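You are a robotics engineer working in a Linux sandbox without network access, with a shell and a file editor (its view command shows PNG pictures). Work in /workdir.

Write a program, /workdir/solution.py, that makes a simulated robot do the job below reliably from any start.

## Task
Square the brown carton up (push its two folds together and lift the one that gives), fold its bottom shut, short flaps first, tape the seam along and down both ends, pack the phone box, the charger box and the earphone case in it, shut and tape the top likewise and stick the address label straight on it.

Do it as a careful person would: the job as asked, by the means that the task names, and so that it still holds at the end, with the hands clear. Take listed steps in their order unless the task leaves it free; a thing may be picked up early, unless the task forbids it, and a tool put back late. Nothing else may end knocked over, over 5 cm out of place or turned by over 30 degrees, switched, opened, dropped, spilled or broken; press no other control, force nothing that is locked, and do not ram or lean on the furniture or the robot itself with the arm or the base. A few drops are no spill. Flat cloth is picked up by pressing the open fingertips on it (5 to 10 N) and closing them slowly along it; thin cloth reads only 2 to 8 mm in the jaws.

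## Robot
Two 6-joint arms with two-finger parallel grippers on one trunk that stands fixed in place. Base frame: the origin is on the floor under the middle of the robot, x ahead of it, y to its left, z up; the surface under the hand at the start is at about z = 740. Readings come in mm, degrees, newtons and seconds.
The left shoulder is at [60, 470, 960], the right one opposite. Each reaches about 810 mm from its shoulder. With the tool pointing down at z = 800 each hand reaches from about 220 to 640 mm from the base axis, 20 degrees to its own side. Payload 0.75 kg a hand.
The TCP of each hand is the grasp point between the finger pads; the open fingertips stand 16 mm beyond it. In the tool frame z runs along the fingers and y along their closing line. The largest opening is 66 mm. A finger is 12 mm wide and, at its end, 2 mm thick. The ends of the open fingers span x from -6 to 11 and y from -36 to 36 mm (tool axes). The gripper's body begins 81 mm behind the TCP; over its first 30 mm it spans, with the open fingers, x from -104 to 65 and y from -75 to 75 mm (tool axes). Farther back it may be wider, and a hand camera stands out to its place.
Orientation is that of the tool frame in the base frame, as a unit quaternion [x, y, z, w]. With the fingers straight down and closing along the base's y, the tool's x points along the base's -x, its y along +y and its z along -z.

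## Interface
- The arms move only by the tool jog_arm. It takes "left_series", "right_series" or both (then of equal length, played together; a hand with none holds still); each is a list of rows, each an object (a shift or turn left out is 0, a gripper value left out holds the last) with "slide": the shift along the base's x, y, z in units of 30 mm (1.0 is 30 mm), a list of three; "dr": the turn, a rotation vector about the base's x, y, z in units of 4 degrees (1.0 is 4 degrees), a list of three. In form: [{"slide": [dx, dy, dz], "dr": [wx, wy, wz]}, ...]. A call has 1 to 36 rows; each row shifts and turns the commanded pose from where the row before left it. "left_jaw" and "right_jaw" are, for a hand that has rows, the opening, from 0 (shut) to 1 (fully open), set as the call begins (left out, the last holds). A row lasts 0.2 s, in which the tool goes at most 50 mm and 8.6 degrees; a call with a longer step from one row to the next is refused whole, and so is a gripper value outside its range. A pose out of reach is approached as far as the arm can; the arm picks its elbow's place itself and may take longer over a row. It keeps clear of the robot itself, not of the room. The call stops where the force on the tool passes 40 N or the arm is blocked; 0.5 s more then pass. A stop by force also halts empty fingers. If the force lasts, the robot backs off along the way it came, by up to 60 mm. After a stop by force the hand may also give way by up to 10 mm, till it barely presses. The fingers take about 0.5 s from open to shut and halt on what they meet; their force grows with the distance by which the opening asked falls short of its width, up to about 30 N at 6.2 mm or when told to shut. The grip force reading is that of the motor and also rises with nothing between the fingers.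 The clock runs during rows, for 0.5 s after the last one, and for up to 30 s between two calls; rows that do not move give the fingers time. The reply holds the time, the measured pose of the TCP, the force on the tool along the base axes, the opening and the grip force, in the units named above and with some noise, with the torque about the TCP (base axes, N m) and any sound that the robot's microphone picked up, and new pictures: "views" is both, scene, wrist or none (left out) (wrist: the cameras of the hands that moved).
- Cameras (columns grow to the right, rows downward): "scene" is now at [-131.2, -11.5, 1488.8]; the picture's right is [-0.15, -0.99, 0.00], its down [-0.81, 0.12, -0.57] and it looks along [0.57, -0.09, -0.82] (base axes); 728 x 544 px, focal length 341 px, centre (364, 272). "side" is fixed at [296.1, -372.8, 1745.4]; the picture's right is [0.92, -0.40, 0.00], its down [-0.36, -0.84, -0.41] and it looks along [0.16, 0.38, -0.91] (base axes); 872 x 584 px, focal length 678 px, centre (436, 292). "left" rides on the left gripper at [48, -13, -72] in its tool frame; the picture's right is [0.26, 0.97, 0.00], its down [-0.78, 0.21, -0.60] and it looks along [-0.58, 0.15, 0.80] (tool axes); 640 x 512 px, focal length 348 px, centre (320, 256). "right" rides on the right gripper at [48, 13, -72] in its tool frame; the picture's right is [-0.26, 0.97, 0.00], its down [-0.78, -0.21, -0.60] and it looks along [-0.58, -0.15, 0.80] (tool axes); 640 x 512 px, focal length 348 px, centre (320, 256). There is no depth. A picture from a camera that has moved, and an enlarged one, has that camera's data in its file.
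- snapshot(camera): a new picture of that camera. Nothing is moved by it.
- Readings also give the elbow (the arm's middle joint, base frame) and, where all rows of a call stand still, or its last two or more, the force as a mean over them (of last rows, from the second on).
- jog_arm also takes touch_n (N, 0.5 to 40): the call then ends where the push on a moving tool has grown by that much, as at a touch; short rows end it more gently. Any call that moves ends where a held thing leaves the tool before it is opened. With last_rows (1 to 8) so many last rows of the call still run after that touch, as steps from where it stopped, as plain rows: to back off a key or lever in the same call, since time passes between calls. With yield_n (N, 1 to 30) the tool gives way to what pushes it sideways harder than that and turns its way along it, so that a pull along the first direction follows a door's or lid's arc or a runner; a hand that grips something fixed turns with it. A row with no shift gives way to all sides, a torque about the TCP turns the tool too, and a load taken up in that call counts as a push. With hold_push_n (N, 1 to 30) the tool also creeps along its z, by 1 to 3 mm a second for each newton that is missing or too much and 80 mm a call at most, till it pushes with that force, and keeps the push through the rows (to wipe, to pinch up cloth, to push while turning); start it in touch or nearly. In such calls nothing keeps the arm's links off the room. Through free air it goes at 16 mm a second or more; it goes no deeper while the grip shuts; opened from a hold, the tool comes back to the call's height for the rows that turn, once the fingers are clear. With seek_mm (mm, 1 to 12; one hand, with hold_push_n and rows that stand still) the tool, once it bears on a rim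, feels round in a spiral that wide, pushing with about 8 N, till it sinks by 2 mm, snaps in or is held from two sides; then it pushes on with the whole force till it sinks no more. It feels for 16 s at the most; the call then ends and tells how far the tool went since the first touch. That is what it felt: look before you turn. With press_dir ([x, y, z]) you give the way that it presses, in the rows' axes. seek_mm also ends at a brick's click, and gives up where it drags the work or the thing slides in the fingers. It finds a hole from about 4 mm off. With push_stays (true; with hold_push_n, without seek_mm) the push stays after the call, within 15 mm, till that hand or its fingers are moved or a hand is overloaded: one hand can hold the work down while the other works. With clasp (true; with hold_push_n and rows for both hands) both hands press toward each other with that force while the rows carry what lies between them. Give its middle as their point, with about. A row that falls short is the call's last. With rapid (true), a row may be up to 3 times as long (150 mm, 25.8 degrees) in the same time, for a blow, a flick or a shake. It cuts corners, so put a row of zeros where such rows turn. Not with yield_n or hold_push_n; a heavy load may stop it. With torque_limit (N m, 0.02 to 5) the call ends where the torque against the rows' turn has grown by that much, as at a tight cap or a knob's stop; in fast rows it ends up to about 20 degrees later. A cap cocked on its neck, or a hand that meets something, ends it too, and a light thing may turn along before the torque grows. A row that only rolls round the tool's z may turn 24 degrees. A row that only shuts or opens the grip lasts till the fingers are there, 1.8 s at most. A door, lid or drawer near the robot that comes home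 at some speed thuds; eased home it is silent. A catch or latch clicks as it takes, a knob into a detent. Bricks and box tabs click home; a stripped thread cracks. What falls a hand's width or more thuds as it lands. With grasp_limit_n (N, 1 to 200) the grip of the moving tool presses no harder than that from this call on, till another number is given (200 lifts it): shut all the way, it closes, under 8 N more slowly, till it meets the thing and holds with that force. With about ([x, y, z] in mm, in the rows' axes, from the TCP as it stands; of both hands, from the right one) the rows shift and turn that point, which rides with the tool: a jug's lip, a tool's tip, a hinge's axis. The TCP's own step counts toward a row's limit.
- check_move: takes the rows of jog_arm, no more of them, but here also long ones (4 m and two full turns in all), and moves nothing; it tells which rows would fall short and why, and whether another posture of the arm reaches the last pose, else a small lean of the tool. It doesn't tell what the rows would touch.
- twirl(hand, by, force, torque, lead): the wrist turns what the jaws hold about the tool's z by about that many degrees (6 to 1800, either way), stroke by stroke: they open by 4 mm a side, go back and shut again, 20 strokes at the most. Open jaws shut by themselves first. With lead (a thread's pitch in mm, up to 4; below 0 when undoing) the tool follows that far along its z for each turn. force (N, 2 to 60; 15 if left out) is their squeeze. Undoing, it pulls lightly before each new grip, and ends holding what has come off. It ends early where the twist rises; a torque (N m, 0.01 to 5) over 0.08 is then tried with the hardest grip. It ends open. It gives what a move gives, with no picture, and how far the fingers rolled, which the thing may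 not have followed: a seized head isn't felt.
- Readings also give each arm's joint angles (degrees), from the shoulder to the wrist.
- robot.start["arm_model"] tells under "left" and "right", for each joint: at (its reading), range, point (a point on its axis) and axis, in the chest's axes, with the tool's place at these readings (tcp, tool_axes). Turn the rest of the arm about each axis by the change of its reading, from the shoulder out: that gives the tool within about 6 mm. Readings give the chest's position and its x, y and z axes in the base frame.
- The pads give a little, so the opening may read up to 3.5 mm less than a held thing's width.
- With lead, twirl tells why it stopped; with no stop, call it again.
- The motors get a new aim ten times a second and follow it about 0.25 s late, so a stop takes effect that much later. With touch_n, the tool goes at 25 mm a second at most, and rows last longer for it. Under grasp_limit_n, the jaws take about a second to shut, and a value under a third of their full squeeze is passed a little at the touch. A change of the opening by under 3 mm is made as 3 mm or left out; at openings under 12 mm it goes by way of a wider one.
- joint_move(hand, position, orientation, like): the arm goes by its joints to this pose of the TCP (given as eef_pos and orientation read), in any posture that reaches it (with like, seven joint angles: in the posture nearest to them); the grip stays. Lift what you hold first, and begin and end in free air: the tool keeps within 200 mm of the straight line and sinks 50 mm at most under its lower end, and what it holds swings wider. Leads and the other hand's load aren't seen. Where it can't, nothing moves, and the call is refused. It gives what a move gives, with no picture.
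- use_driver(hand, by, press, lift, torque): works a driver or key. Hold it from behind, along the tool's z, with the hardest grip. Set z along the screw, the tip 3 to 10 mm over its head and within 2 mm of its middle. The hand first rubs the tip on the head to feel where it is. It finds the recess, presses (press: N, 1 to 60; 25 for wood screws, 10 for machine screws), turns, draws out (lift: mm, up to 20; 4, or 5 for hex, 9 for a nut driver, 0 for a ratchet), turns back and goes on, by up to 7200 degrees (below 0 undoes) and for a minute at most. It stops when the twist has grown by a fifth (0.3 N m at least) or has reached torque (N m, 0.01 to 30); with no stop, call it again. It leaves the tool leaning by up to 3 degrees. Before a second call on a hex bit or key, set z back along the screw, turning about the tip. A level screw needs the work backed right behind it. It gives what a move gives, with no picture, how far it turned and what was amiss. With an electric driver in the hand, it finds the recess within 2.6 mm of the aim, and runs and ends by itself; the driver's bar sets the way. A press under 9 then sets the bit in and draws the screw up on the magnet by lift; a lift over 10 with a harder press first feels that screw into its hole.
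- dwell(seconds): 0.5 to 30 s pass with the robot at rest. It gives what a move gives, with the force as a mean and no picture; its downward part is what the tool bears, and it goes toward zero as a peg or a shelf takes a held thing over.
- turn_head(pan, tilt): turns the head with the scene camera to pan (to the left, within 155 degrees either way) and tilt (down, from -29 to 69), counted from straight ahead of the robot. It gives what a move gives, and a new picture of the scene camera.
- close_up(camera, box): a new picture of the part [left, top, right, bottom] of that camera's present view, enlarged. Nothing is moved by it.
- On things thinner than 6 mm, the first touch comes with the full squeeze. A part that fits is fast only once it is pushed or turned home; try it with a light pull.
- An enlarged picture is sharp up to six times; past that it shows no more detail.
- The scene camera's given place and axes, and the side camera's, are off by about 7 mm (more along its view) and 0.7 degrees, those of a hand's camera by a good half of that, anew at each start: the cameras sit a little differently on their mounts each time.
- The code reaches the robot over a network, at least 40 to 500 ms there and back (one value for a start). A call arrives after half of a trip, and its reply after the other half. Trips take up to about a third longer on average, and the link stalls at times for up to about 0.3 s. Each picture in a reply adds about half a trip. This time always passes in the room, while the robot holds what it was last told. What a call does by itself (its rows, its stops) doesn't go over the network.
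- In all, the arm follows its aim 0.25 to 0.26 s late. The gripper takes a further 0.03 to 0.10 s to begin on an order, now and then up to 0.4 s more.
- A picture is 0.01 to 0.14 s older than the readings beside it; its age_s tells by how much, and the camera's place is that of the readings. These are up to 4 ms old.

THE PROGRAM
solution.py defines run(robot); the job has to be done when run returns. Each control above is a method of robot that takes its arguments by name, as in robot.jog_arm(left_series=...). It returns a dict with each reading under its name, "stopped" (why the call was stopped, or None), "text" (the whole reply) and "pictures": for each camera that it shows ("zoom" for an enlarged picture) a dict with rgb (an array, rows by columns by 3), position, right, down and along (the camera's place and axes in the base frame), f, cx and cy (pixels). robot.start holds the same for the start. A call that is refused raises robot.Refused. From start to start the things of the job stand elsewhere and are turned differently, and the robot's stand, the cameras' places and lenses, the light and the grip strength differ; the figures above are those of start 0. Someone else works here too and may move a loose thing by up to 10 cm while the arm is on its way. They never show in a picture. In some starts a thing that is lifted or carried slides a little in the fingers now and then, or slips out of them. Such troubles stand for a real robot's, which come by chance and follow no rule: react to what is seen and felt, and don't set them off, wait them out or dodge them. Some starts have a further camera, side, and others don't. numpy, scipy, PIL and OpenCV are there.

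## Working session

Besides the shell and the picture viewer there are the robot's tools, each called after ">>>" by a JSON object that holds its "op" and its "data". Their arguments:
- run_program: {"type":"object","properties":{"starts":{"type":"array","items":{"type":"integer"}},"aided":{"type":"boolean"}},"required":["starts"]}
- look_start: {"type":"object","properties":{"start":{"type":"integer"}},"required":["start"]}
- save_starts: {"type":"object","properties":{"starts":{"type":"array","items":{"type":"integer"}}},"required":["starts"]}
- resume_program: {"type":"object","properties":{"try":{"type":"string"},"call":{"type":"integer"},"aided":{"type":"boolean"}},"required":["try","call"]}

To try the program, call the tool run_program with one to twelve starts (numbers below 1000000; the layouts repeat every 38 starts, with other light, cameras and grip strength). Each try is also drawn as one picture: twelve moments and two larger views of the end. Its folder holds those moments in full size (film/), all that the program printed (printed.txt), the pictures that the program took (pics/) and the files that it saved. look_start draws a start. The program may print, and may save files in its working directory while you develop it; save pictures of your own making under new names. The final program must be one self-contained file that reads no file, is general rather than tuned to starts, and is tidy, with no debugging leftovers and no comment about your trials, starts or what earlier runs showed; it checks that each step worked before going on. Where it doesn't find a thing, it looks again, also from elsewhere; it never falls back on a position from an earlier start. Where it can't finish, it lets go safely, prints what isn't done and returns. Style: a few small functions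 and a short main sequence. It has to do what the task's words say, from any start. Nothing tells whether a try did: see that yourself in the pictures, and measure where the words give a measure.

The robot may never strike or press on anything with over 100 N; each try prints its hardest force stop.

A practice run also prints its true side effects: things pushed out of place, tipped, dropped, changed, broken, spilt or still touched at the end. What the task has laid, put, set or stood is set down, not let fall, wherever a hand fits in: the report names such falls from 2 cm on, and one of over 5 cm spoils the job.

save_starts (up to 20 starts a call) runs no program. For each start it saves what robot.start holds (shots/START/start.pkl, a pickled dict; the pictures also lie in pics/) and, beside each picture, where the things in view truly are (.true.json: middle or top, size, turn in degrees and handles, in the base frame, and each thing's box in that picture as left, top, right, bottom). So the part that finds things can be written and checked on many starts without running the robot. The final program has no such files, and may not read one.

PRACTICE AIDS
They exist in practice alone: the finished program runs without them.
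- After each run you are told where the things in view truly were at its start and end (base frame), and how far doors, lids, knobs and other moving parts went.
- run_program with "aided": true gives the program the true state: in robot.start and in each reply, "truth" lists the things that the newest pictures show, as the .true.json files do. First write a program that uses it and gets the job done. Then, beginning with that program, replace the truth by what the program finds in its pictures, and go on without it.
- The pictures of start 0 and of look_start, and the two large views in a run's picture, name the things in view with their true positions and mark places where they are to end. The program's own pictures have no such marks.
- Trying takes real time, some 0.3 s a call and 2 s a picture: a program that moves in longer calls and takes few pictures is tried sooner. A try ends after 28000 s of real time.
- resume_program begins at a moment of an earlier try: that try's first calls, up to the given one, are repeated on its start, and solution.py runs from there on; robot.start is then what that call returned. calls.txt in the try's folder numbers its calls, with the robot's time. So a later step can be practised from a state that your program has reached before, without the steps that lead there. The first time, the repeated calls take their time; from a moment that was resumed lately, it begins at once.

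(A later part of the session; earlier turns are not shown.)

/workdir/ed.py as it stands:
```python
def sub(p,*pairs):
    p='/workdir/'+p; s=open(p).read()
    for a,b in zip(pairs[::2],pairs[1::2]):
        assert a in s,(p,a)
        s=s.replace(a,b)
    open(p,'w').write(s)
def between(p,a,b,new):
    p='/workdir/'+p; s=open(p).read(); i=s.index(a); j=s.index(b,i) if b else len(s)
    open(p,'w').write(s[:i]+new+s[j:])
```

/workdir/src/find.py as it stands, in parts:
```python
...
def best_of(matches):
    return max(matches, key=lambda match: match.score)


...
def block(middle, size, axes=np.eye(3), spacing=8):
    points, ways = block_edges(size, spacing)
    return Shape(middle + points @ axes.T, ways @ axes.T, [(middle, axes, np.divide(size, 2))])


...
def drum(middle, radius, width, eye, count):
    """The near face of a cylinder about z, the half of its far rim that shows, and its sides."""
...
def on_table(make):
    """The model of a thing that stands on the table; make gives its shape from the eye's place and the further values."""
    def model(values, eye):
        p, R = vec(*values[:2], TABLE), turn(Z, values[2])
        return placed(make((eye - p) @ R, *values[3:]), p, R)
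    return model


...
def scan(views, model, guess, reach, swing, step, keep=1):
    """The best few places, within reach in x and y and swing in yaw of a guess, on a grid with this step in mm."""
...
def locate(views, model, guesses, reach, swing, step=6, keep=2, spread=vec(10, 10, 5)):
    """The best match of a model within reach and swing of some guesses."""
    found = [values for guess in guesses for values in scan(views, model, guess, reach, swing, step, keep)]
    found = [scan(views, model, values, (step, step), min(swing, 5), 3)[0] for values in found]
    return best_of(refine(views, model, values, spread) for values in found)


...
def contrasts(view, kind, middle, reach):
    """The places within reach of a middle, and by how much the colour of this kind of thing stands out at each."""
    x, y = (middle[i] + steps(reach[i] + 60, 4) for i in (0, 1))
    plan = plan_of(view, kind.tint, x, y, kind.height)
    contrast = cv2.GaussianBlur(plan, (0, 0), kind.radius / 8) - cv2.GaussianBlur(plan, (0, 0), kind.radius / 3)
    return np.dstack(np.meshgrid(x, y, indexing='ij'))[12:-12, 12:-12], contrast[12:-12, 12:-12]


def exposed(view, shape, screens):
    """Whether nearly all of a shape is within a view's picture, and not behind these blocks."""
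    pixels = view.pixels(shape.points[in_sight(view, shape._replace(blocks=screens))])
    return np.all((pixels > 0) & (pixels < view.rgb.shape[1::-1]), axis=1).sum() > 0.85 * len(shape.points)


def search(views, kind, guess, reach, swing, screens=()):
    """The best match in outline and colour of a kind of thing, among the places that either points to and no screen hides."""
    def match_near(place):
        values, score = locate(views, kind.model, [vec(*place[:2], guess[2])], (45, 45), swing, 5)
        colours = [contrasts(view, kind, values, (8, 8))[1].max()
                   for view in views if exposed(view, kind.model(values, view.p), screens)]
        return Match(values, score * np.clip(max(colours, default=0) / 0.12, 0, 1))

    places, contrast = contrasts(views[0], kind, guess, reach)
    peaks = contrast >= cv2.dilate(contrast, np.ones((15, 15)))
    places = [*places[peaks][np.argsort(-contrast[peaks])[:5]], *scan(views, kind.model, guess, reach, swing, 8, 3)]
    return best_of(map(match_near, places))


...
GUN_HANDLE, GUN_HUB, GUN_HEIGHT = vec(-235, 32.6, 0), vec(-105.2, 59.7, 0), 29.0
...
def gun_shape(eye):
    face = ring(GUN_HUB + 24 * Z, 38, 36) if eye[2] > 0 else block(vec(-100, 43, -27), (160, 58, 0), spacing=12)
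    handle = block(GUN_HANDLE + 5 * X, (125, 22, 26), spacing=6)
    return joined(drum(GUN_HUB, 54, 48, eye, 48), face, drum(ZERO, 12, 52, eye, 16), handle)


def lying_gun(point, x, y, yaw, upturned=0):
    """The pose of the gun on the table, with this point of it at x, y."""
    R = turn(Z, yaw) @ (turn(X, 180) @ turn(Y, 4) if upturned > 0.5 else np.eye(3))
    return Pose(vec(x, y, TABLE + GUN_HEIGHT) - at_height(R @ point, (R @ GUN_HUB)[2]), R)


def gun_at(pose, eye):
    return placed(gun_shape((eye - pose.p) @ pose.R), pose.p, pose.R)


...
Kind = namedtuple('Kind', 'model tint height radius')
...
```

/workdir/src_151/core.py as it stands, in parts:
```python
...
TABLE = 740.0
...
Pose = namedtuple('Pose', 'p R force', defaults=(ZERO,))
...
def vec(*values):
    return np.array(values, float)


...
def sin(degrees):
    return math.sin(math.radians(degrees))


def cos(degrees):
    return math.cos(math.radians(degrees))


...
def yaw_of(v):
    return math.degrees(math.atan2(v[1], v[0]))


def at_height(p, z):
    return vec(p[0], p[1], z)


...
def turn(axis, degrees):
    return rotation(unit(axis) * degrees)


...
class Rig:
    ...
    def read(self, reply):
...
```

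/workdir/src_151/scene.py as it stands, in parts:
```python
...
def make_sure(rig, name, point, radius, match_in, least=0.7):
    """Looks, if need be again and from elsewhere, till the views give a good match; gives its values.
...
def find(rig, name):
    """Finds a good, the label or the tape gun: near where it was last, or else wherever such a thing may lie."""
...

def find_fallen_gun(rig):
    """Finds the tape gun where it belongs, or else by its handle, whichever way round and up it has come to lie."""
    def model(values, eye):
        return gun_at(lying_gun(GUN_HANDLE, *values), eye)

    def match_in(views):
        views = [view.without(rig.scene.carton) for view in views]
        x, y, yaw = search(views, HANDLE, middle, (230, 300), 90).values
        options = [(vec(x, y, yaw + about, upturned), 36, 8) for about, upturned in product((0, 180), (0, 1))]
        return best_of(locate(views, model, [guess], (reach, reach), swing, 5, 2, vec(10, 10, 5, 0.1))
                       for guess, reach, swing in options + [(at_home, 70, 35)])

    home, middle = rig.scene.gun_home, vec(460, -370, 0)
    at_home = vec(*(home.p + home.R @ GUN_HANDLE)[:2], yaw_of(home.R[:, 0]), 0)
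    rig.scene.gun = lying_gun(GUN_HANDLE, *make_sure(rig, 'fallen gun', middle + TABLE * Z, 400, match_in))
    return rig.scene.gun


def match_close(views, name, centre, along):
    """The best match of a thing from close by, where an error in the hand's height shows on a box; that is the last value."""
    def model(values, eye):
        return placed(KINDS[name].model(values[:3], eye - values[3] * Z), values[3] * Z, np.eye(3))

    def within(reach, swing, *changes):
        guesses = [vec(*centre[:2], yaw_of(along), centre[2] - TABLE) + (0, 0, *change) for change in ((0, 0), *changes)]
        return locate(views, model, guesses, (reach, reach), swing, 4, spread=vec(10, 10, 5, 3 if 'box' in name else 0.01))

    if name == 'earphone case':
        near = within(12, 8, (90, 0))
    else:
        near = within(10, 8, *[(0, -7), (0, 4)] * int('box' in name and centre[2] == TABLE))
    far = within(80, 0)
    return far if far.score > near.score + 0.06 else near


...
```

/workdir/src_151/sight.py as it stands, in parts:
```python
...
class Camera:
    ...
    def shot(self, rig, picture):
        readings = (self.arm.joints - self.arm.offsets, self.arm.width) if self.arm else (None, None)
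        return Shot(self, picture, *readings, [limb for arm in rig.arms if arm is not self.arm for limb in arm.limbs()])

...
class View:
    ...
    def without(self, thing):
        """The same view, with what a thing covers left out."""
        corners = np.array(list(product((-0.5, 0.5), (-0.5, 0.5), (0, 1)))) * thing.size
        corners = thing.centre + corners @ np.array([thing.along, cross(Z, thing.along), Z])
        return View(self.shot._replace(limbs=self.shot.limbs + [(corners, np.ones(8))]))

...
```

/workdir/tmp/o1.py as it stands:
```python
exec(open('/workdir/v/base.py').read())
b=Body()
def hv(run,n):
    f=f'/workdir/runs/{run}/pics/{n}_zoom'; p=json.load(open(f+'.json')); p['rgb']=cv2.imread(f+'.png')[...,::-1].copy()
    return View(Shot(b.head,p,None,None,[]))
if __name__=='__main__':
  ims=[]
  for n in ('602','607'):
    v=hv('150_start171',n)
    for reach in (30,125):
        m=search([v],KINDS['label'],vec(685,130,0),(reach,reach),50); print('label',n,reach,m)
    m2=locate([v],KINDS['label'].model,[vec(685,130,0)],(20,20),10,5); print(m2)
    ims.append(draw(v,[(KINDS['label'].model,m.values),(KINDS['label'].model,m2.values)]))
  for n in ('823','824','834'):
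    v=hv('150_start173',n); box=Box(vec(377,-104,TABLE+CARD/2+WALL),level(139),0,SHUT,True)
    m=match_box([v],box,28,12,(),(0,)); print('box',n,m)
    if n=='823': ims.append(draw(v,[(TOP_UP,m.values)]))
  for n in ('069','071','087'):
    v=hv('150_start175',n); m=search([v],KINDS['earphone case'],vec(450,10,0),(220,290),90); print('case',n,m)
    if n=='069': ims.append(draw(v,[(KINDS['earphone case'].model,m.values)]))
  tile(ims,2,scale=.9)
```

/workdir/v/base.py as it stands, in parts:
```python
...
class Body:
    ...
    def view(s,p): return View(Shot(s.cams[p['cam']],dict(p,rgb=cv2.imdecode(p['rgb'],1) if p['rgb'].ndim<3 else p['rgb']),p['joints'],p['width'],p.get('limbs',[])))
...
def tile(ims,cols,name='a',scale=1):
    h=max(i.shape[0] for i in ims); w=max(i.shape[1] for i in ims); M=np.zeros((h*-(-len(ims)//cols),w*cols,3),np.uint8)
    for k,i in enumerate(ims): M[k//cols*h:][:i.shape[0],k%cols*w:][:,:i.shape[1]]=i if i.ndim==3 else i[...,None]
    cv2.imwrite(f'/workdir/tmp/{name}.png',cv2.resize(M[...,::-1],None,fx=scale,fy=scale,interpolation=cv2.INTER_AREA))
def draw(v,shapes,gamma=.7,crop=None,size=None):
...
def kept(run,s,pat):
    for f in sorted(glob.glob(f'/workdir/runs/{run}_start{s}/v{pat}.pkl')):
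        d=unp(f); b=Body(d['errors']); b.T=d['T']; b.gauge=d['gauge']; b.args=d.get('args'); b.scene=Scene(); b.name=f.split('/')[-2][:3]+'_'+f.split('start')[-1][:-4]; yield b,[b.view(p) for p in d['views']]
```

```bash
cd /workdir && sed -n 1,175p src/goods.py; cat runs/150_start173/printed.txt runs/141_start98/printed.txt
```

```text
# ---------------------------------------------------------------- goods

FLOOR, OVER_FLAPS, GOOD_WEIGHT = TABLE + 7, TABLE + 220, 1.0
# Where each good goes in the carton: how far along the seam, how far beyond it, and at what height it comes to rest.
STOWAGE = {'phone box': (-26, 34, FLOOR), 'charger box': (-18, -37, FLOOR), 'earphone case': (0, 30, FLOOR + 34)}
HUES = {'phone box': 0.045, 'charger box': 0.145, 'earphone case': 0.09}     # by how much each stands out from the card at least
# A hand with its fingers either side of a good, tipped by lean toward the good's length and by slant about it.
Grip = namedtuple('Grip', 'arm good lean slant', defaults=(0,))


def gap(thing, others):
    """The least room on the table between a thing, which may be at many places, and others."""
    rooms = []
    for other in others:
        axes = np.array([way for along in (thing.along, other.along) for way in (along, cross(Z, along))])
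        extents = np.abs(axes @ axes.T) @ vec(*thing.size[:2], *other.size[:2]) / 2
        rooms.append((np.abs((thing.centre - other.centre) @ axes.T) - extents).max(-1))
    return np.min(rooms, axis=0)


def aspects(good):
    """A good as it lies for a hand that comes from either end, or from either side if the jaws span its length."""
    length, width, height = good.size
    turned = Thing(good.centre, cross(Z, good.along), (width, length, height))
    return [aspect._replace(along=aspect.along * way) for aspect in [good, turned][:1 + (length < 60)] for way in (1, -1)]


def pose_for(grip):
    good, lean = grip.good, grip.lean
    height = max(6 + lean / 8 + abs(grip.slant) / 2, good.size[2] - 17)
    return Pose(good.centre + height * Z, turn(good.along, grip.slant) @ leaning(good.along, lean, x=good.along))


def usable(grip, others):
    low = pose_for(grip)
    poses, opening = (low, shifted(low, 50 * Z)), min(66, grip.good.size[1] + 16)
    return (all(map(grip.arm.reaches, poses)) and all(grip.arm.clearance(pose, others, opening) > 3 for pose in poses)
            and gap(grip.good, [other for other in others if other.size[2] > 60]) > -3)


def grips_on(rig, good, others, leans=(20, 28, 10, 38, 45), slants=(0, 10, -10, 16, -16)):
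    """The ways to grip a good where it lies, the handiest first, except those that have missed."""
    for slant, lean, aspect, arm in product(slants if good.size[1] < 55 else (0,), leans, aspects(good), rig.arms):
        grip = Grip(arm, aspect, lean, slant)
        if (aspect.along @ arm.homeward(good.centre) > -0.4 and usable(grip, others)
                and all(row_count(pose_for(grip), miss, 8, 6) > 1 for miss in rig.scene.misses)):
            yield grip


def as_seen(grip, good):
    """The same grip on a good that lies a little otherwise."""
    return grip._replace(good=max(aspects(good), key=lambda aspect: aspect.along @ grip.good.along))


def take(rig, name, grip):
    """Grips a good and gives the grip it is held with; None if that did not work out."""
    arm = grip.arm
    rig.retire(rig.arms[arm is rig.left])
    rig.swing({arm: arm.raised(shifted(pose_for(grip), 45 * grip.good.along), 100)}, jaws={arm: grip.good.size[1] + 16})
    for height in (50, 25):
        if not confirm(rig, arm, name, *rig.scene.goods[name][:2]):
            break
        grip = as_seen(grip, rig.scene.goods[name])
        rig.reach({arm: shifted(pose_for(grip), height * Z)}, speed=15, jaws={arm: grip.good.size[1] + 16})
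    else:
        pose = pose_for(grip)
        del rig.scene.goods[name]
        rig.move({arm: shifted(pose, 7 * Z)}, speed=6); rig.show(f'down {grip.lean} {grip.slant}',arm)
        if arm.lag()[2] > -7:
            rig.move({arm: pose}, speed=6)
            rig.grip(arm, 0, grasp_limit_n=18); rig.show('shut',arm)
            if abs(arm.width + 1.5 - grip.good.size[1]) < 6:
                third = pose.R.T @ grip.good.along * grip.good.size[0] / 3
                arm.hold(arm.pose, GOOD_WEIGHT, [(-third, 25), (third, 25)])
                return grip
            rig.grip(arm, 66, grasp_limit_n=200)
        rig.scene.misses.append(pose)
    rig.move({arm: arm.raised(arm.target, 70)})
    return None


def put_down(rig, grip):
    arm, pose = grip.arm, pose_for(grip)
    rig.move({arm: arm.raised(arm.target, 50)})
    rig.swing({arm: arm.raised(pose, 100)})
    rig.reach({arm: shifted(pose, 25 * Z)})
    rig.move({arm: shifted(pose, -2 * Z)}, speed=8)
    arm.release()
    rig.grip(arm, grip.good.size[1] + 14, grasp_limit_n=200)
    rig.move({arm: [shifted(pose, 50 * Z), arm.raised(pose, 120)]})


def lies_in_carton(rig, name):
    """Looks into the open carton for the hue of a good."""
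    def stands_out(view):
        places, contrast = contrasts(view, kind._replace(tint=kind.tint - np.mean(kind.tint)), box.top, (110, 110))
        inside = np.all(np.abs((places - box.top[:2]) @ np.c_[box.along, cross(Z, box.along)][:2]) < (85, 52), axis=-1); inlook(rig,name,view,contrast[inside].max())
        return contrast[inside].max()

    box, kind = rig.scene.box, KINDS[name]
    return any(stands_out(views[-1]) > HUES[name] for views in views_of(rig, box.top - 40 * Z, 180))


def stow(rig, name, grip):
    """Lowers the held good into the carton, with the hand slanted so that it fits between the flaps."""
    def pose(part, height):
        slant = -0.43 * aside * part
        p = at_height(box.top, height + source.p[2] - TABLE + width / 2 * abs(sin(slant)))
        return Pose(p + t * ramp(part, 0.3, -15, 1, along) + cross(t, Z) * aside * part, turn(t, slant) @ leaning(t, 28, x=t))

    arm, source, width = grip.arm, pose_for(grip), grip.good.size[1]
    rig.move({arm: arm.raised(source, OVER_FLAPS - source.p[2])})
    box = find_box(rig, rig.scene.box)
    t, (along, aside, floor) = box.along, STOWAGE[name]
    inside = [pose(0.3, box.top[2] + 20), pose(0.5, box.top[2] - 16), pose(1, max(floor + 10, FLOOR + 46)), pose(1, floor - 2)]
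    above = arm.raised(inside[0], OVER_FLAPS - inside[0].p[2])
    rig.swing({arm: above})
    rig.reach({arm: inside[0]}, speed=15); psee(rig,'0',name,box,arm)
    rig.move({arm: inside[1:]}, speed=8); psee(rig,'in',name,box,arm)
    arm.release()
    rig.grip(arm, width + 8, grasp_limit_n=200)
    rig.move({arm: inside[-2::-1] + [above]}, speed=12); psee(rig,'out',name,box,arm)


def packing_zone(scene, margin=0):
    """Where the carton stands with its flaps spread."""
    return Thing(packing_spot(scene), SEAM, (LONG + 10 + 2 * margin, SHORT + 80 + 2 * margin, WALL + FLAP + 4))


def zones_in_use(scene):
    """Where the carton and the hands will be before the goods are packed."""
    goal = flat_goal(scene)
    return flat_route(scene)[2::2] + [Thing(goal, Y, (400, 260)), Thing(goal + 215 * Y, Y, (90, 50)),
                                      Thing(work_spot(scene) + 15 * SEAM, SEAM, (290, 190))]


class Clearing:
    """Plans how to shift the goods out of the zones in use, to places from which they can be packed."""

    def __init__(self, rig, in_use):
        self.rig, self.scene = rig, (scene := rig.scene)
        self.in_use, self.box = in_use, packing_zone(scene, 6 if scene.box else 0)
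        self.spots = np.array([(x, y, TABLE) for x in scene.edge + np.arange(30, 350, 10) for y in np.arange(-400, scene.mat, 10)
                               if norm((x, -abs(y)) - SHOULDER[:2]) < 610])
        self.bounds = [Thing(vec(scene.edge - 500, 0, TABLE), X, (1000, 4000)),
                       Thing(vec(0, scene.mat + 520, TABLE), X, (4000, 1000)),
                       block_round(scene.gun, 40), scene.placard._replace(centre=scene.placard.centre - 15 * X)]

    def packable(self, name, goods, leans=(28, 20, 38)):
        later = [good for other, good in goods.items() if list(STOWAGE).index(other) > list(STOWAGE).index(name)]
        return any(grips_on(self.rig, goods[name], later + self.scene.feeder + [self.box], leans, (0,)))

    def untidiness(self, name, goods):
        return 2 if gap(goods[name], self.in_use) < -2 else not self.packable(name, goods)

    def shifts(self, name, goods):
        """Grips to take a good with and to put it down with: at the nearest free place, the foremost and the hindmost."""
        good, others = goods[name], [goods[other] for other in goods if other != name] + self.scene.feeder
        sources = list(islice(grips_on(self.rig, good, others + [self.scene.carton]), 8))
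        places = []
        for along in (good.along, X, Y, level(45), level(135)):
            anywhere = Thing(self.spots, along, good.size)
            free = (gap(anywhere, self.in_use + self.bounds + [self.scene.carton]) > 7) & (gap(anywhere, others) > 15)
            places += [Thing(spot, along, good.size) for spot in self.spots[free]]
        for order in (lambda p: norm(p - good.centre), lambda p: p[0] - p[1] / 4, lambda p: -p[0] - p[1]):
            options = ((source, Grip(source.arm, aspect, source.lean), place)
                       for place in sorted(places if sources else [], key=lambda place: order(place.centre))
                       if self.packable(name, {**goods, name: place}, (28, 20))
                       for source in sources for aspect in aspects(place) if aspect.size == source.good.size)
            yield from islice((option for option in options if usable(option[1], others + [self.scene.carton])), 1)

    def plan(self):
        """The fewest shifts, as (name, grip to take, grip to put down), that leave the goods as tidy as can be."""
        trials = [([], self.scene.goods)]
        best, least = [], math.inf
Trouble: the carton is nowhere to be seen
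Trouble: something slipped out of a hand
Trouble: something slipped out of a hand
Trouble: something slipped out of a hand
Not done: stick the label on
Trouble: something slipped out of a hand
Trouble: the long flaps do not shut
The carton is packed, taped and labelled.
```

```bash
cd /workdir && grep -n "lying_gun\|block_round\|HANDLE\b" src/*.py | grep -v GUN_HANDLE\ =\  | cut -c1-170; sed -n 150,185p src/sight.py; sed -n 175,257p src/goods.py; cat x/load.py
```

```text
src/find.py:201:GUN_HANDLE, GUN_HUB, GUN_HEIGHT = vec(-235, 32.6, 0), vec(-105.2, 59.7, 0), 29.0
src/find.py:227:    handle = block(GUN_HANDLE + 5 * X, (125, 22, 26), spacing=6)
src/find.py:231:def lying_gun(point, x, y, yaw, upturned=0):
src/find.py:248:    'tape gun': Kind(lambda values, eye: gun_at(lying_gun(GUN_HUB, *values), eye), (-1, 0, 1), 54, 30),
src/find.py:250:HANDLE = Kind(on_table(lambda eye: block(25 * Z, (125, 22, 26), spacing=5)), (-1, 0, 1), 30, 16)
src/goods.py:147:                       block_round(scene.gun, 40), scene.placard._replace(centre=scene.placard.centre - 15 * X)]
src/scene.py:18:def block_round(gun, margin=0):
src/scene.py:58:        return [thing for thing in (self.carton, self.gun and block_round(self.gun), *self.feeder, *self.goods.values()) if thing]
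src/scene.py:64:            self.gun = lying_gun(GUN_HUB, *values)
src/scene.py:116:        return gun_at(lying_gun(GUN_HANDLE, *values), eye)
src/scene.py:120:        x, y, yaw = search(views, HANDLE, middle, (230, 300), 90).values
src/scene.py:126:    at_home = vec(*(home.p + home.R @ GUN_HANDLE)[:2], yaw_of(home.R[:, 0]), 0)
src/scene.py:127:    rig.scene.gun = lying_gun(GUN_HANDLE, *make_sure(rig, 'fallen gun', middle + TABLE * Z, 400, match_in))
src/square.py:23:    least = vec(scene.edge + 64, (scene.gun.p + scene.gun.R @ GUN_HANDLE)[1] + 340, TABLE)
src/tape.py:4:GUN_GRIP, GUN_TAIL, GUN_LEAN = GUN_HANDLE + 48 * X, GUN_HANDLE - 24 * X, 41
src/tape.py:86:    return [lying_gun(GUN_GRIP, *(here + (there + 70 * Y - here) * part)[:2], yaw + twist * turned, gun.R[2, 2] < 0)
src/tape.py:160:    hand, gun, handle = rig.right, rig.scene.gun, home.p + home.R @ GUN_HANDLE
src/tape.py:161:    goals = [lying_gun(GUN_HANDLE, handle[0] - back, handle[1] + 30, yaw_of(home.R[:, 0]) + twist)
    middle = np.clip(whole.pixels(point), half, size - half)
    box = [int(round(value)) for value in (*(middle - half), *(middle + half))]
    return View(camera.shot(rig, rig.call('close_up', camera=camera.name, box=box)['pictures']['zoom']))


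# ---------------------------------------------------------------- calibration

def matches(a, b):
    """Pairs of rays with which two views see the same spots."""
    (rays_a, looks_a), (rays_b, looks_b) = a.features, b.features
    if not len(rays_a) or not len(rays_b) or norm(a.p - b.p) < 20:
        return np.zeros((0, 6))
    alike = looks_a @ looks_b.T
    partner, (second, best) = alike.argmax(1), np.partition(alike, -2, axis=1)[:, -2:].T
    sure = (alike.argmax(0)[partner] == np.arange(len(partner))) & (1 - best < 0.64 * (1 - second))
    pairs = np.c_[rays_a[sure], rays_b[partner[sure]]]
    pairs = pairs[np.abs(miss(b.p - a.p, pairs[:, :3] @ a.R.T, pairs[:, 3:] @ b.R.T)) < 12]
    if len(pairs) < 14:
        return pairs[:0]
    spots = pairs[:, :2] / pairs[:, 2:3], pairs[:, 3:5] / pairs[:, 5:]
    agree = cv2.findEssentialMat(*spots, np.eye(3), cv2.RANSAC, 0.999, 0.003)[1]
    agree = np.zeros(len(pairs), bool) if agree is None else agree.ravel() > 0
    return pairs[agree] if agree.sum() > max(12, 0.4 * len(pairs)) else pairs[:0]


def miss(baseline, rays_a, rays_b):
    """By how many degrees pairs of rays from two places fail to meet."""
    scale = np.sqrt((np.cross(baseline, rays_a) ** 2 + np.cross(baseline, rays_b) ** 2).sum(-1) + 1e-6)
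    return np.degrees((baseline * np.cross(rays_a, rays_b)).sum(-1) / scale)


def fit(residuals, start, spread, scales):
    """Robust least squares, less tolerant with each scale, for values that lie within about spread of start.

    Gives the values, and how uncertain they still are.
    """
        best, least = [], math.inf
        for moves, goods in trials:
            untidiness = sum(self.untidiness(name, goods) for name in goods)
            if untidiness < least:
                best, least = moves, untidiness
            if not least:
                break
            for name in [name for name in goods if all(name != move[0] for move in moves)]:
                trials += [(moves + [(name, source, goal)], {**goods, name: place})
                           for source, goal, place in self.shifts(name, goods)]
        return best

    def slides(self, name):
        """Paths, as {arm: poses}, for fingertips that slide a good which can't be gripped to where it can."""
        good = self.scene.goods[name]
        others = [thing for thing in self.scene.obstacles() if thing is not good]
        if not self.untidiness(name, self.scene.goods) or any(grips_on(self.rig, good, others)):
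            return
        for distance, way in product((40, 70, 100), compass(16)):
            stops = good.centre + np.outer(np.linspace(0, distance, 5), way)
            rooms = [gap(good._replace(centre=stops), [other]) for other in others + self.bounds]
            blocked = any(room.min() < min(room[0] - 1, 5) for room in rooms)
            if blocked or not any(grips_on(self.rig, good._replace(centre=stops[-2]), others)):
                continue
            for shift, arm, lean in product((0, 0.25, -0.25), self.rig.arms, (15, 30, 45)):
                home, on_top = arm.homeward(good.centre), good.along * good.size[0] * shift + Z * good.size[2]
                path = [Pose(stop + on_top, leaning(home, lean, x=home)) for stop in stops]
                if all(arm.reaches(pose) and arm.clearance(pose, others, 0) > 3 for pose in path):
                    yield {arm: path}


def fetch(rig, name, grip, deliver):
    """Picks a good up and delivers it; after trouble it is set down where it was."""
    arm = grip.arm
    try:
        if grip := take(rig, name, grip):
            rig.move({arm: shifted(arm.target, 50 * Z)}, speed=15)
            deliver(grip)
    except Dropped:
        rig.move({arm: arm.raised(arm.target, max(0, OVER_FLAPS - arm.target.p[2]))}, jaws={arm: 50}, grasp_limit_n=200)
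    except Trouble:
        if arm.load:
            rig.move({arm: arm.raised(arm.target, 80)})
            put_down(rig, grip)
        raise
    if name not in rig.scene.goods:
        rig.scene.places[name] = arm.pose.p


def clear_the_way(rig, in_use):
    goods = rig.scene.goods
    for _ in range(8):
        clearing = Clearing(rig, in_use)
        if moves := clearing.plan():
            name, source, goal = moves[0]
            fetch(rig, name, source, lambda grip: put_down(rig, goal))
        elif slide := next(((name, paths) for name in goods for paths in clearing.slides(name)), None):
            name, paths = slide
            rig.retire()
            drag(rig, paths, 5)
            del goods[name]
        else:
            break
        if name not in goods:
            find(rig, name)


def pack_good(rig, name):
    scene = rig.scene
    for _ in range(7):
        if name not in scene.goods:
            if lies_in_carton(rig, name):
                return
            find(rig, name)
        spread_long_flaps(rig)
        others = [good for other, good in scene.goods.items() if other != name] + scene.feeder + [scene.carton]
        if grip := next(grips_on(rig, scene.goods[name], others, (28, 20, 38, 24, 33)), None):
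            fetch(rig, name, grip, lambda grip: stow(rig, name, grip))
            find_box(rig, scene.box)
        else:
            shift_carton(rig, packing_spot(scene) - 110 * Y)
            clear_the_way(rig, [packing_zone(scene)])
    raise Trouble(f'the {name} cannot be picked up')
import sys,pickle,io,glob,types,numpy as np
G={'__name__':'sol','DRY':1}
exec(''.join(open(f'/workdir/src/{n}.py').read()+'\n' for n in open('/workdir/src/ORDER').read().split())+open('/workdir/x/util.py').read()+'STATE=""\n'+open('/workdir/x/wrap.py').read(),G)
globals().update({k:v for k,v in G.items() if k!='__name__'})
def rec(run,s="*"): return Unp(open(glob.glob(f"/workdir/runs/{run:03d}_start{s}")[0]+"/rec.pkl","rb")).load()
sys.modules['<run_path>']=types.ModuleType('<run_path>')
def states(run,s="*"):
    log=pickle.load(open(glob.glob(f"/workdir/runs/{run:03d}_start{s}")[0]+"/state.pkl","rb"))
    return {n:Unp(io.BytesIO(v)).load() for n,v in log.items()}
def jac(a,q):
    t0=a.tcp(q); J=[]
    for i in range(6):
        t=a.tcp(q+0.01*np.eye(6)[i]); J.append(np.r_[(t.p-t0.p)/1000,np.radians(turn_between(t0.R,t.R))]/np.radians(0.01))
    return np.array(J)
```

```bash
cd /workdir && grep -n "def views_of" -A26 src/sight.py; grep -n "^def drag(" -A22 src/*.py; cat > tmp/e.py <<'EOF'
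from ed import *
sub('src/find.py', '''def lying_gun(point, x, y, yaw, upturned=0):
    """The pose of the gun on the table, with this point of it at x, y."""
    R = turn(Z, yaw) @ (turn(X, 180) @ turn(Y, 4) if upturned > 0.5 else np.eye(3))
    return Pose(vec(x, y, TABLE + GUN_HEIGHT) - at_height(R @ point, (R @ GUN_HUB)[2]), R)
''', '''def lying_gun(point, x, y, yaw, pitch=0, roll=0):
    """The pose of the gun on the table, with this point of it at x, y."""
    R, height = turn(Z, yaw) @ turn(Y, pitch) @ turn(X, roll), GUN_HEIGHT * abs(cos(roll)) + GUN_RADIUS * abs(sin(roll))
    return Pose(vec(x, y, TABLE + height) - at_height(R @ point, (R @ GUN_HUB)[2]), R)
''',
'''GUN_HANDLE, GUN_HUB, GUN_HEIGHT = vec(-235, 32.6, 0), vec(-105.2, 59.7, 0), 29.0
''','''GUN_HANDLE, GUN_HUB, GUN_HEIGHT, GUN_RADIUS = vec(-235, 32.6, 0), vec(-105.2, 59.7, 0), 29.0, 54.0
GUN_RESTS = ((0, 0), (-4, 180), (50, -90), (-22, -90), (-7, 90))    # pitch and roll: on either side, and three ways on edge
''',
'drum(GUN_HUB, 54, 48, eye, 48)','drum(GUN_HUB, GUN_RADIUS, 48, eye, 48)',
'''HANDLE = Kind(on_table(lambda eye: block(25 * Z, (125, 22, 26), spacing=5)), (-1, 0, 1), 30, 16)
''','''FALLEN_GUN = Kind(lambda values, eye: gun_at(lying_gun(GUN_HANDLE, *values), eye), (-1, 0, 1), 30, 16)
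''',
'''def exposed(view, shape, screens):''','''def patches(view, kind, middle, reach):
    """The places within reach of a middle where the colour of this kind of thing stands out, the clearest first."""
    places, contrast = contrasts(view, kind, middle, reach)
    peaks = contrast >= cv2.dilate(contrast, np.ones((15, 15)))
    return places[peaks][np.argsort(-contrast[peaks])]


def exposed(view, shape, screens):''',
'''    places, contrast = contrasts(views[0], kind, guess, reach)
    peaks = contrast >= cv2.dilate(contrast, np.ones((15, 15)))
    places = [*places[peaks][np.argsort(-contrast[peaks])[:5]], *scan(views, kind.model, guess, reach, swing, 8, 3)]
''','''    places = [*patches(views[0], kind, guess, reach)[:5], *scan(views, kind.model, guess, reach, swing, 8, 3)]
''')
between('src/scene.py','def find_fallen_gun(rig):','def match_close(', '''def match_fallen_gun(views, home, middle):
    """The best match of the tape gun where it belongs, or else by its blue handle, however it has come to rest."""
    def resting(pitch, roll):
        gun = lying_gun(GUN_HANDLE, 0, 0, 0, pitch, roll)
        kind = FALLEN_GUN._replace(height=(gun.p + gun.R @ GUN_HANDLE)[2] - TABLE)
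        guesses = [vec(*place, 0, pitch, roll) for place in patches(views[0], kind, middle, (330, 350))[:3]]
        return locate(views, kind.model, guesses, (40, 40), 180, 8, 2, vec(10, 10, 5, 2, 2))

    at_home = vec(*(home.p + home.R @ GUN_HANDLE)[:2], yaw_of(home.R[:, 0]), 0, 0)
    match = locate(views, FALLEN_GUN.model, [at_home], (70, 70), 35, 5, 2, vec(10, 10, 5, 0.01, 0.01))
    return match if match.score > 0.4 else best_of([match] + [resting(*rest) for rest in GUN_RESTS])


def find_fallen_gun(rig):
    def match_in(views):
        return match_fallen_gun([view.without(scene.carton) for view in views], scene.gun_home, middle)

    scene, middle = rig.scene, vec(520, -390, TABLE)
    scene.gun = lying_gun(GUN_HANDLE, *make_sure(rig, 'fallen gun', middle, 420, match_in))
    return scene.gun


''')
EOF
cat ed.py; PYTHONPATH=. python3 tmp/e.py; grep -n "def match_close" -B3 src/scene.py; nproc
```

```text
252:def views_of(rig, point, radius):
253-    """Ever more views of a place: the head's with the free hands out of the way, a wider one, then these hands' own, too."""
254-    rig.retire()
255-    yield [look_at(rig, rig.head, point, radius)]
256-    views = [look_at(rig, rig.head, point, 1.3 * radius)]
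257-    yield views
258-    for arm in sorted((arm for arm in rig.arms if not arm.busy), key=lambda arm: -arm.side * point[1]):
259-        place = point + arm.homeward(point) * max(170, norm(arm.mirror @ SHOULDER - point) - 470)
260-        rig.swing({arm: arm.camera.aiming(at_height(place, 1120), point)}, jaws={arm: 66})
261-        views = views + [look(rig, arm.camera)]
262-        rig.retire(arm)
263-        yield from (views, views[-1:])
src/square.py:77:def drag(rig, paths, press):
src/square.py-78-    """Slides a thing along the table under the fingertips."""
src/square.py-79-    rig.swing({arm: arm.raised(path[0], 100) for arm, path in paths.items()}, jaws={arm: 0 for arm in paths})
src/square.py-80-    rig.reach({arm: shifted(path[0], 12 * Z) for arm, path in paths.items()})
src/square.py-81-    rig.move({arm: shifted(path[0], ZERO, -press * Z) for arm, path in paths.items()}, speed=8)
src/square.py-82-    rig.move({arm: [shifted(b, ZERO, 1.6 * (b.p - a.p) / max(norm(b.p - a.p), 4) - press * Z) for a, b in zip(path, path[1:])]
src/square.py-83-              for arm, path in paths.items()}, speed=12)
src/square.py-84-    rig.move({arm: [path[-1], arm.raised(path[-1], 100)] for arm, path in paths.items()})
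src/square.py-85-
src/square.py-86-
src/square.py-87-def at_folds(rig, corner, along, angle=0.0, tilt=0.0, force=0.0, out=0.0, up=0.0):
src/square.py-88-    """Both hands at the folds of the tube that is open by angle and stands on its lower corner, tilted."""
src/square.py-89-    left = corner + LONG * (along * cos(tilt) + Z * sin(tilt))
src/square.py-90-    right = corner + SHORT * (Z * sin(angle - tilt) - along * cos(angle - tilt))
src/square.py-91-    push = force * unit(left - right)
src/square.py-92-    lean_left, lean_right = ramp(left[2] - TABLE, 5, 29, 45, 48), ramp(angle, 7, 28, 40, 40)
src/square.py-93-    return {rig.left: Pose(left + along * out + Z * up, leaning(along, lean_left, x=cross(Z, along)), -push * min(1, tilt / 4)),
src/square.py-94-            rig.right: Pose(right - along * (out + 5) + Z * (up + 3), leaning(-along, lean_right, x=-along), push)}
src/square.py-95-
src/square.py-96-
src/square.py-97-def squeeze_open(rig, tube):
src/square.py-98-    """Pushes the folds together, lifting the right one, until the tube is bent well past square."""
src/square.py-99-    def hands(*state, **offsets):
def sub(p,*pairs):
    p='/workdir/'+p; s=open(p).read()
    for a,b in zip(pairs[::2],pairs[1::2]):
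        assert a in s,(p,a)
        s=s.replace(a,b)
    open(p,'w').write(s)
def between(p,a,b,new):
    p='/workdir/'+p; s=open(p).read(); i=s.index(a); j=s.index(b,i) if b else len(s)
    open(p,'w').write(s[:i]+new+s[j:])
132-    return scene.gun
133-
134-
135:def match_close(views, name, centre, along):
2
```

```bash
cd /workdir && cat > tmp/o2.py <<'EOF'
exec(open('/workdir/tmp/o1.py').read().split("if __name__")[0])
cases=[]
for run,s,pat in (('152','190','*fallen'),('152','196','*fallen'),('127','3','*fallen'),('132','28','*fallen'),('152','204','300*fallen')):
    bb,vs=next(kept(run,s,pat)); print(bb.name,[v.shot.camera.name for v in vs])
    cases.append((bb.name,vs))
ims=[]
home=lying_gun(GUN_HANDLE,480,-530,0)
def go(name,vs):
    t=time.time(); m=match_fallen_gun(vs,home,vec(520,-390,TABLE)); print(name,m.values,round(float(m.score),2),round(time.time()-t),'s')
    ims.append(draw(vs[0],[(FALLEN_GUN.model,m.values)]))
for name,vs in cases[2:]: go(name,vs)
go('190',[hv('152_start190','353')]); go('196',[hv('152_start196','372')]); go('204',[hv('151_start204','761')])
tile(ims,3,scale=.8)
EOF
python3 tmp/o2.py
```

```text
152_190/v293_fallen ['left']
152_196/v307_fallen ['left']
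127_3/v506_fallen ['scene']
132_28/v249_fallen ['scene']
152_204/v300_fallen ['scene']
127_3/v506_fallen [ 427.85 -601.24   -1.73    0.51    0.26] 0.25 17 s
132_28/v249_fallen [ 322.55 -304.85   29.65   -4.35  181.1 ] 0.32 15 s
152_204/v300_fallen [ 483.36 -530.89   -0.91   -0.      0.  ] 0.38 15 s
190 [ 731.89 -482.26  135.    -21.79  -89.69] 0.31 17 s
196 [ 453.09 -372.65   52.71   48.78  -91.32] 0.37 15 s
204 [ 653.4  -366.54  100.     -0.67    1.15] 0.38 15 s
```

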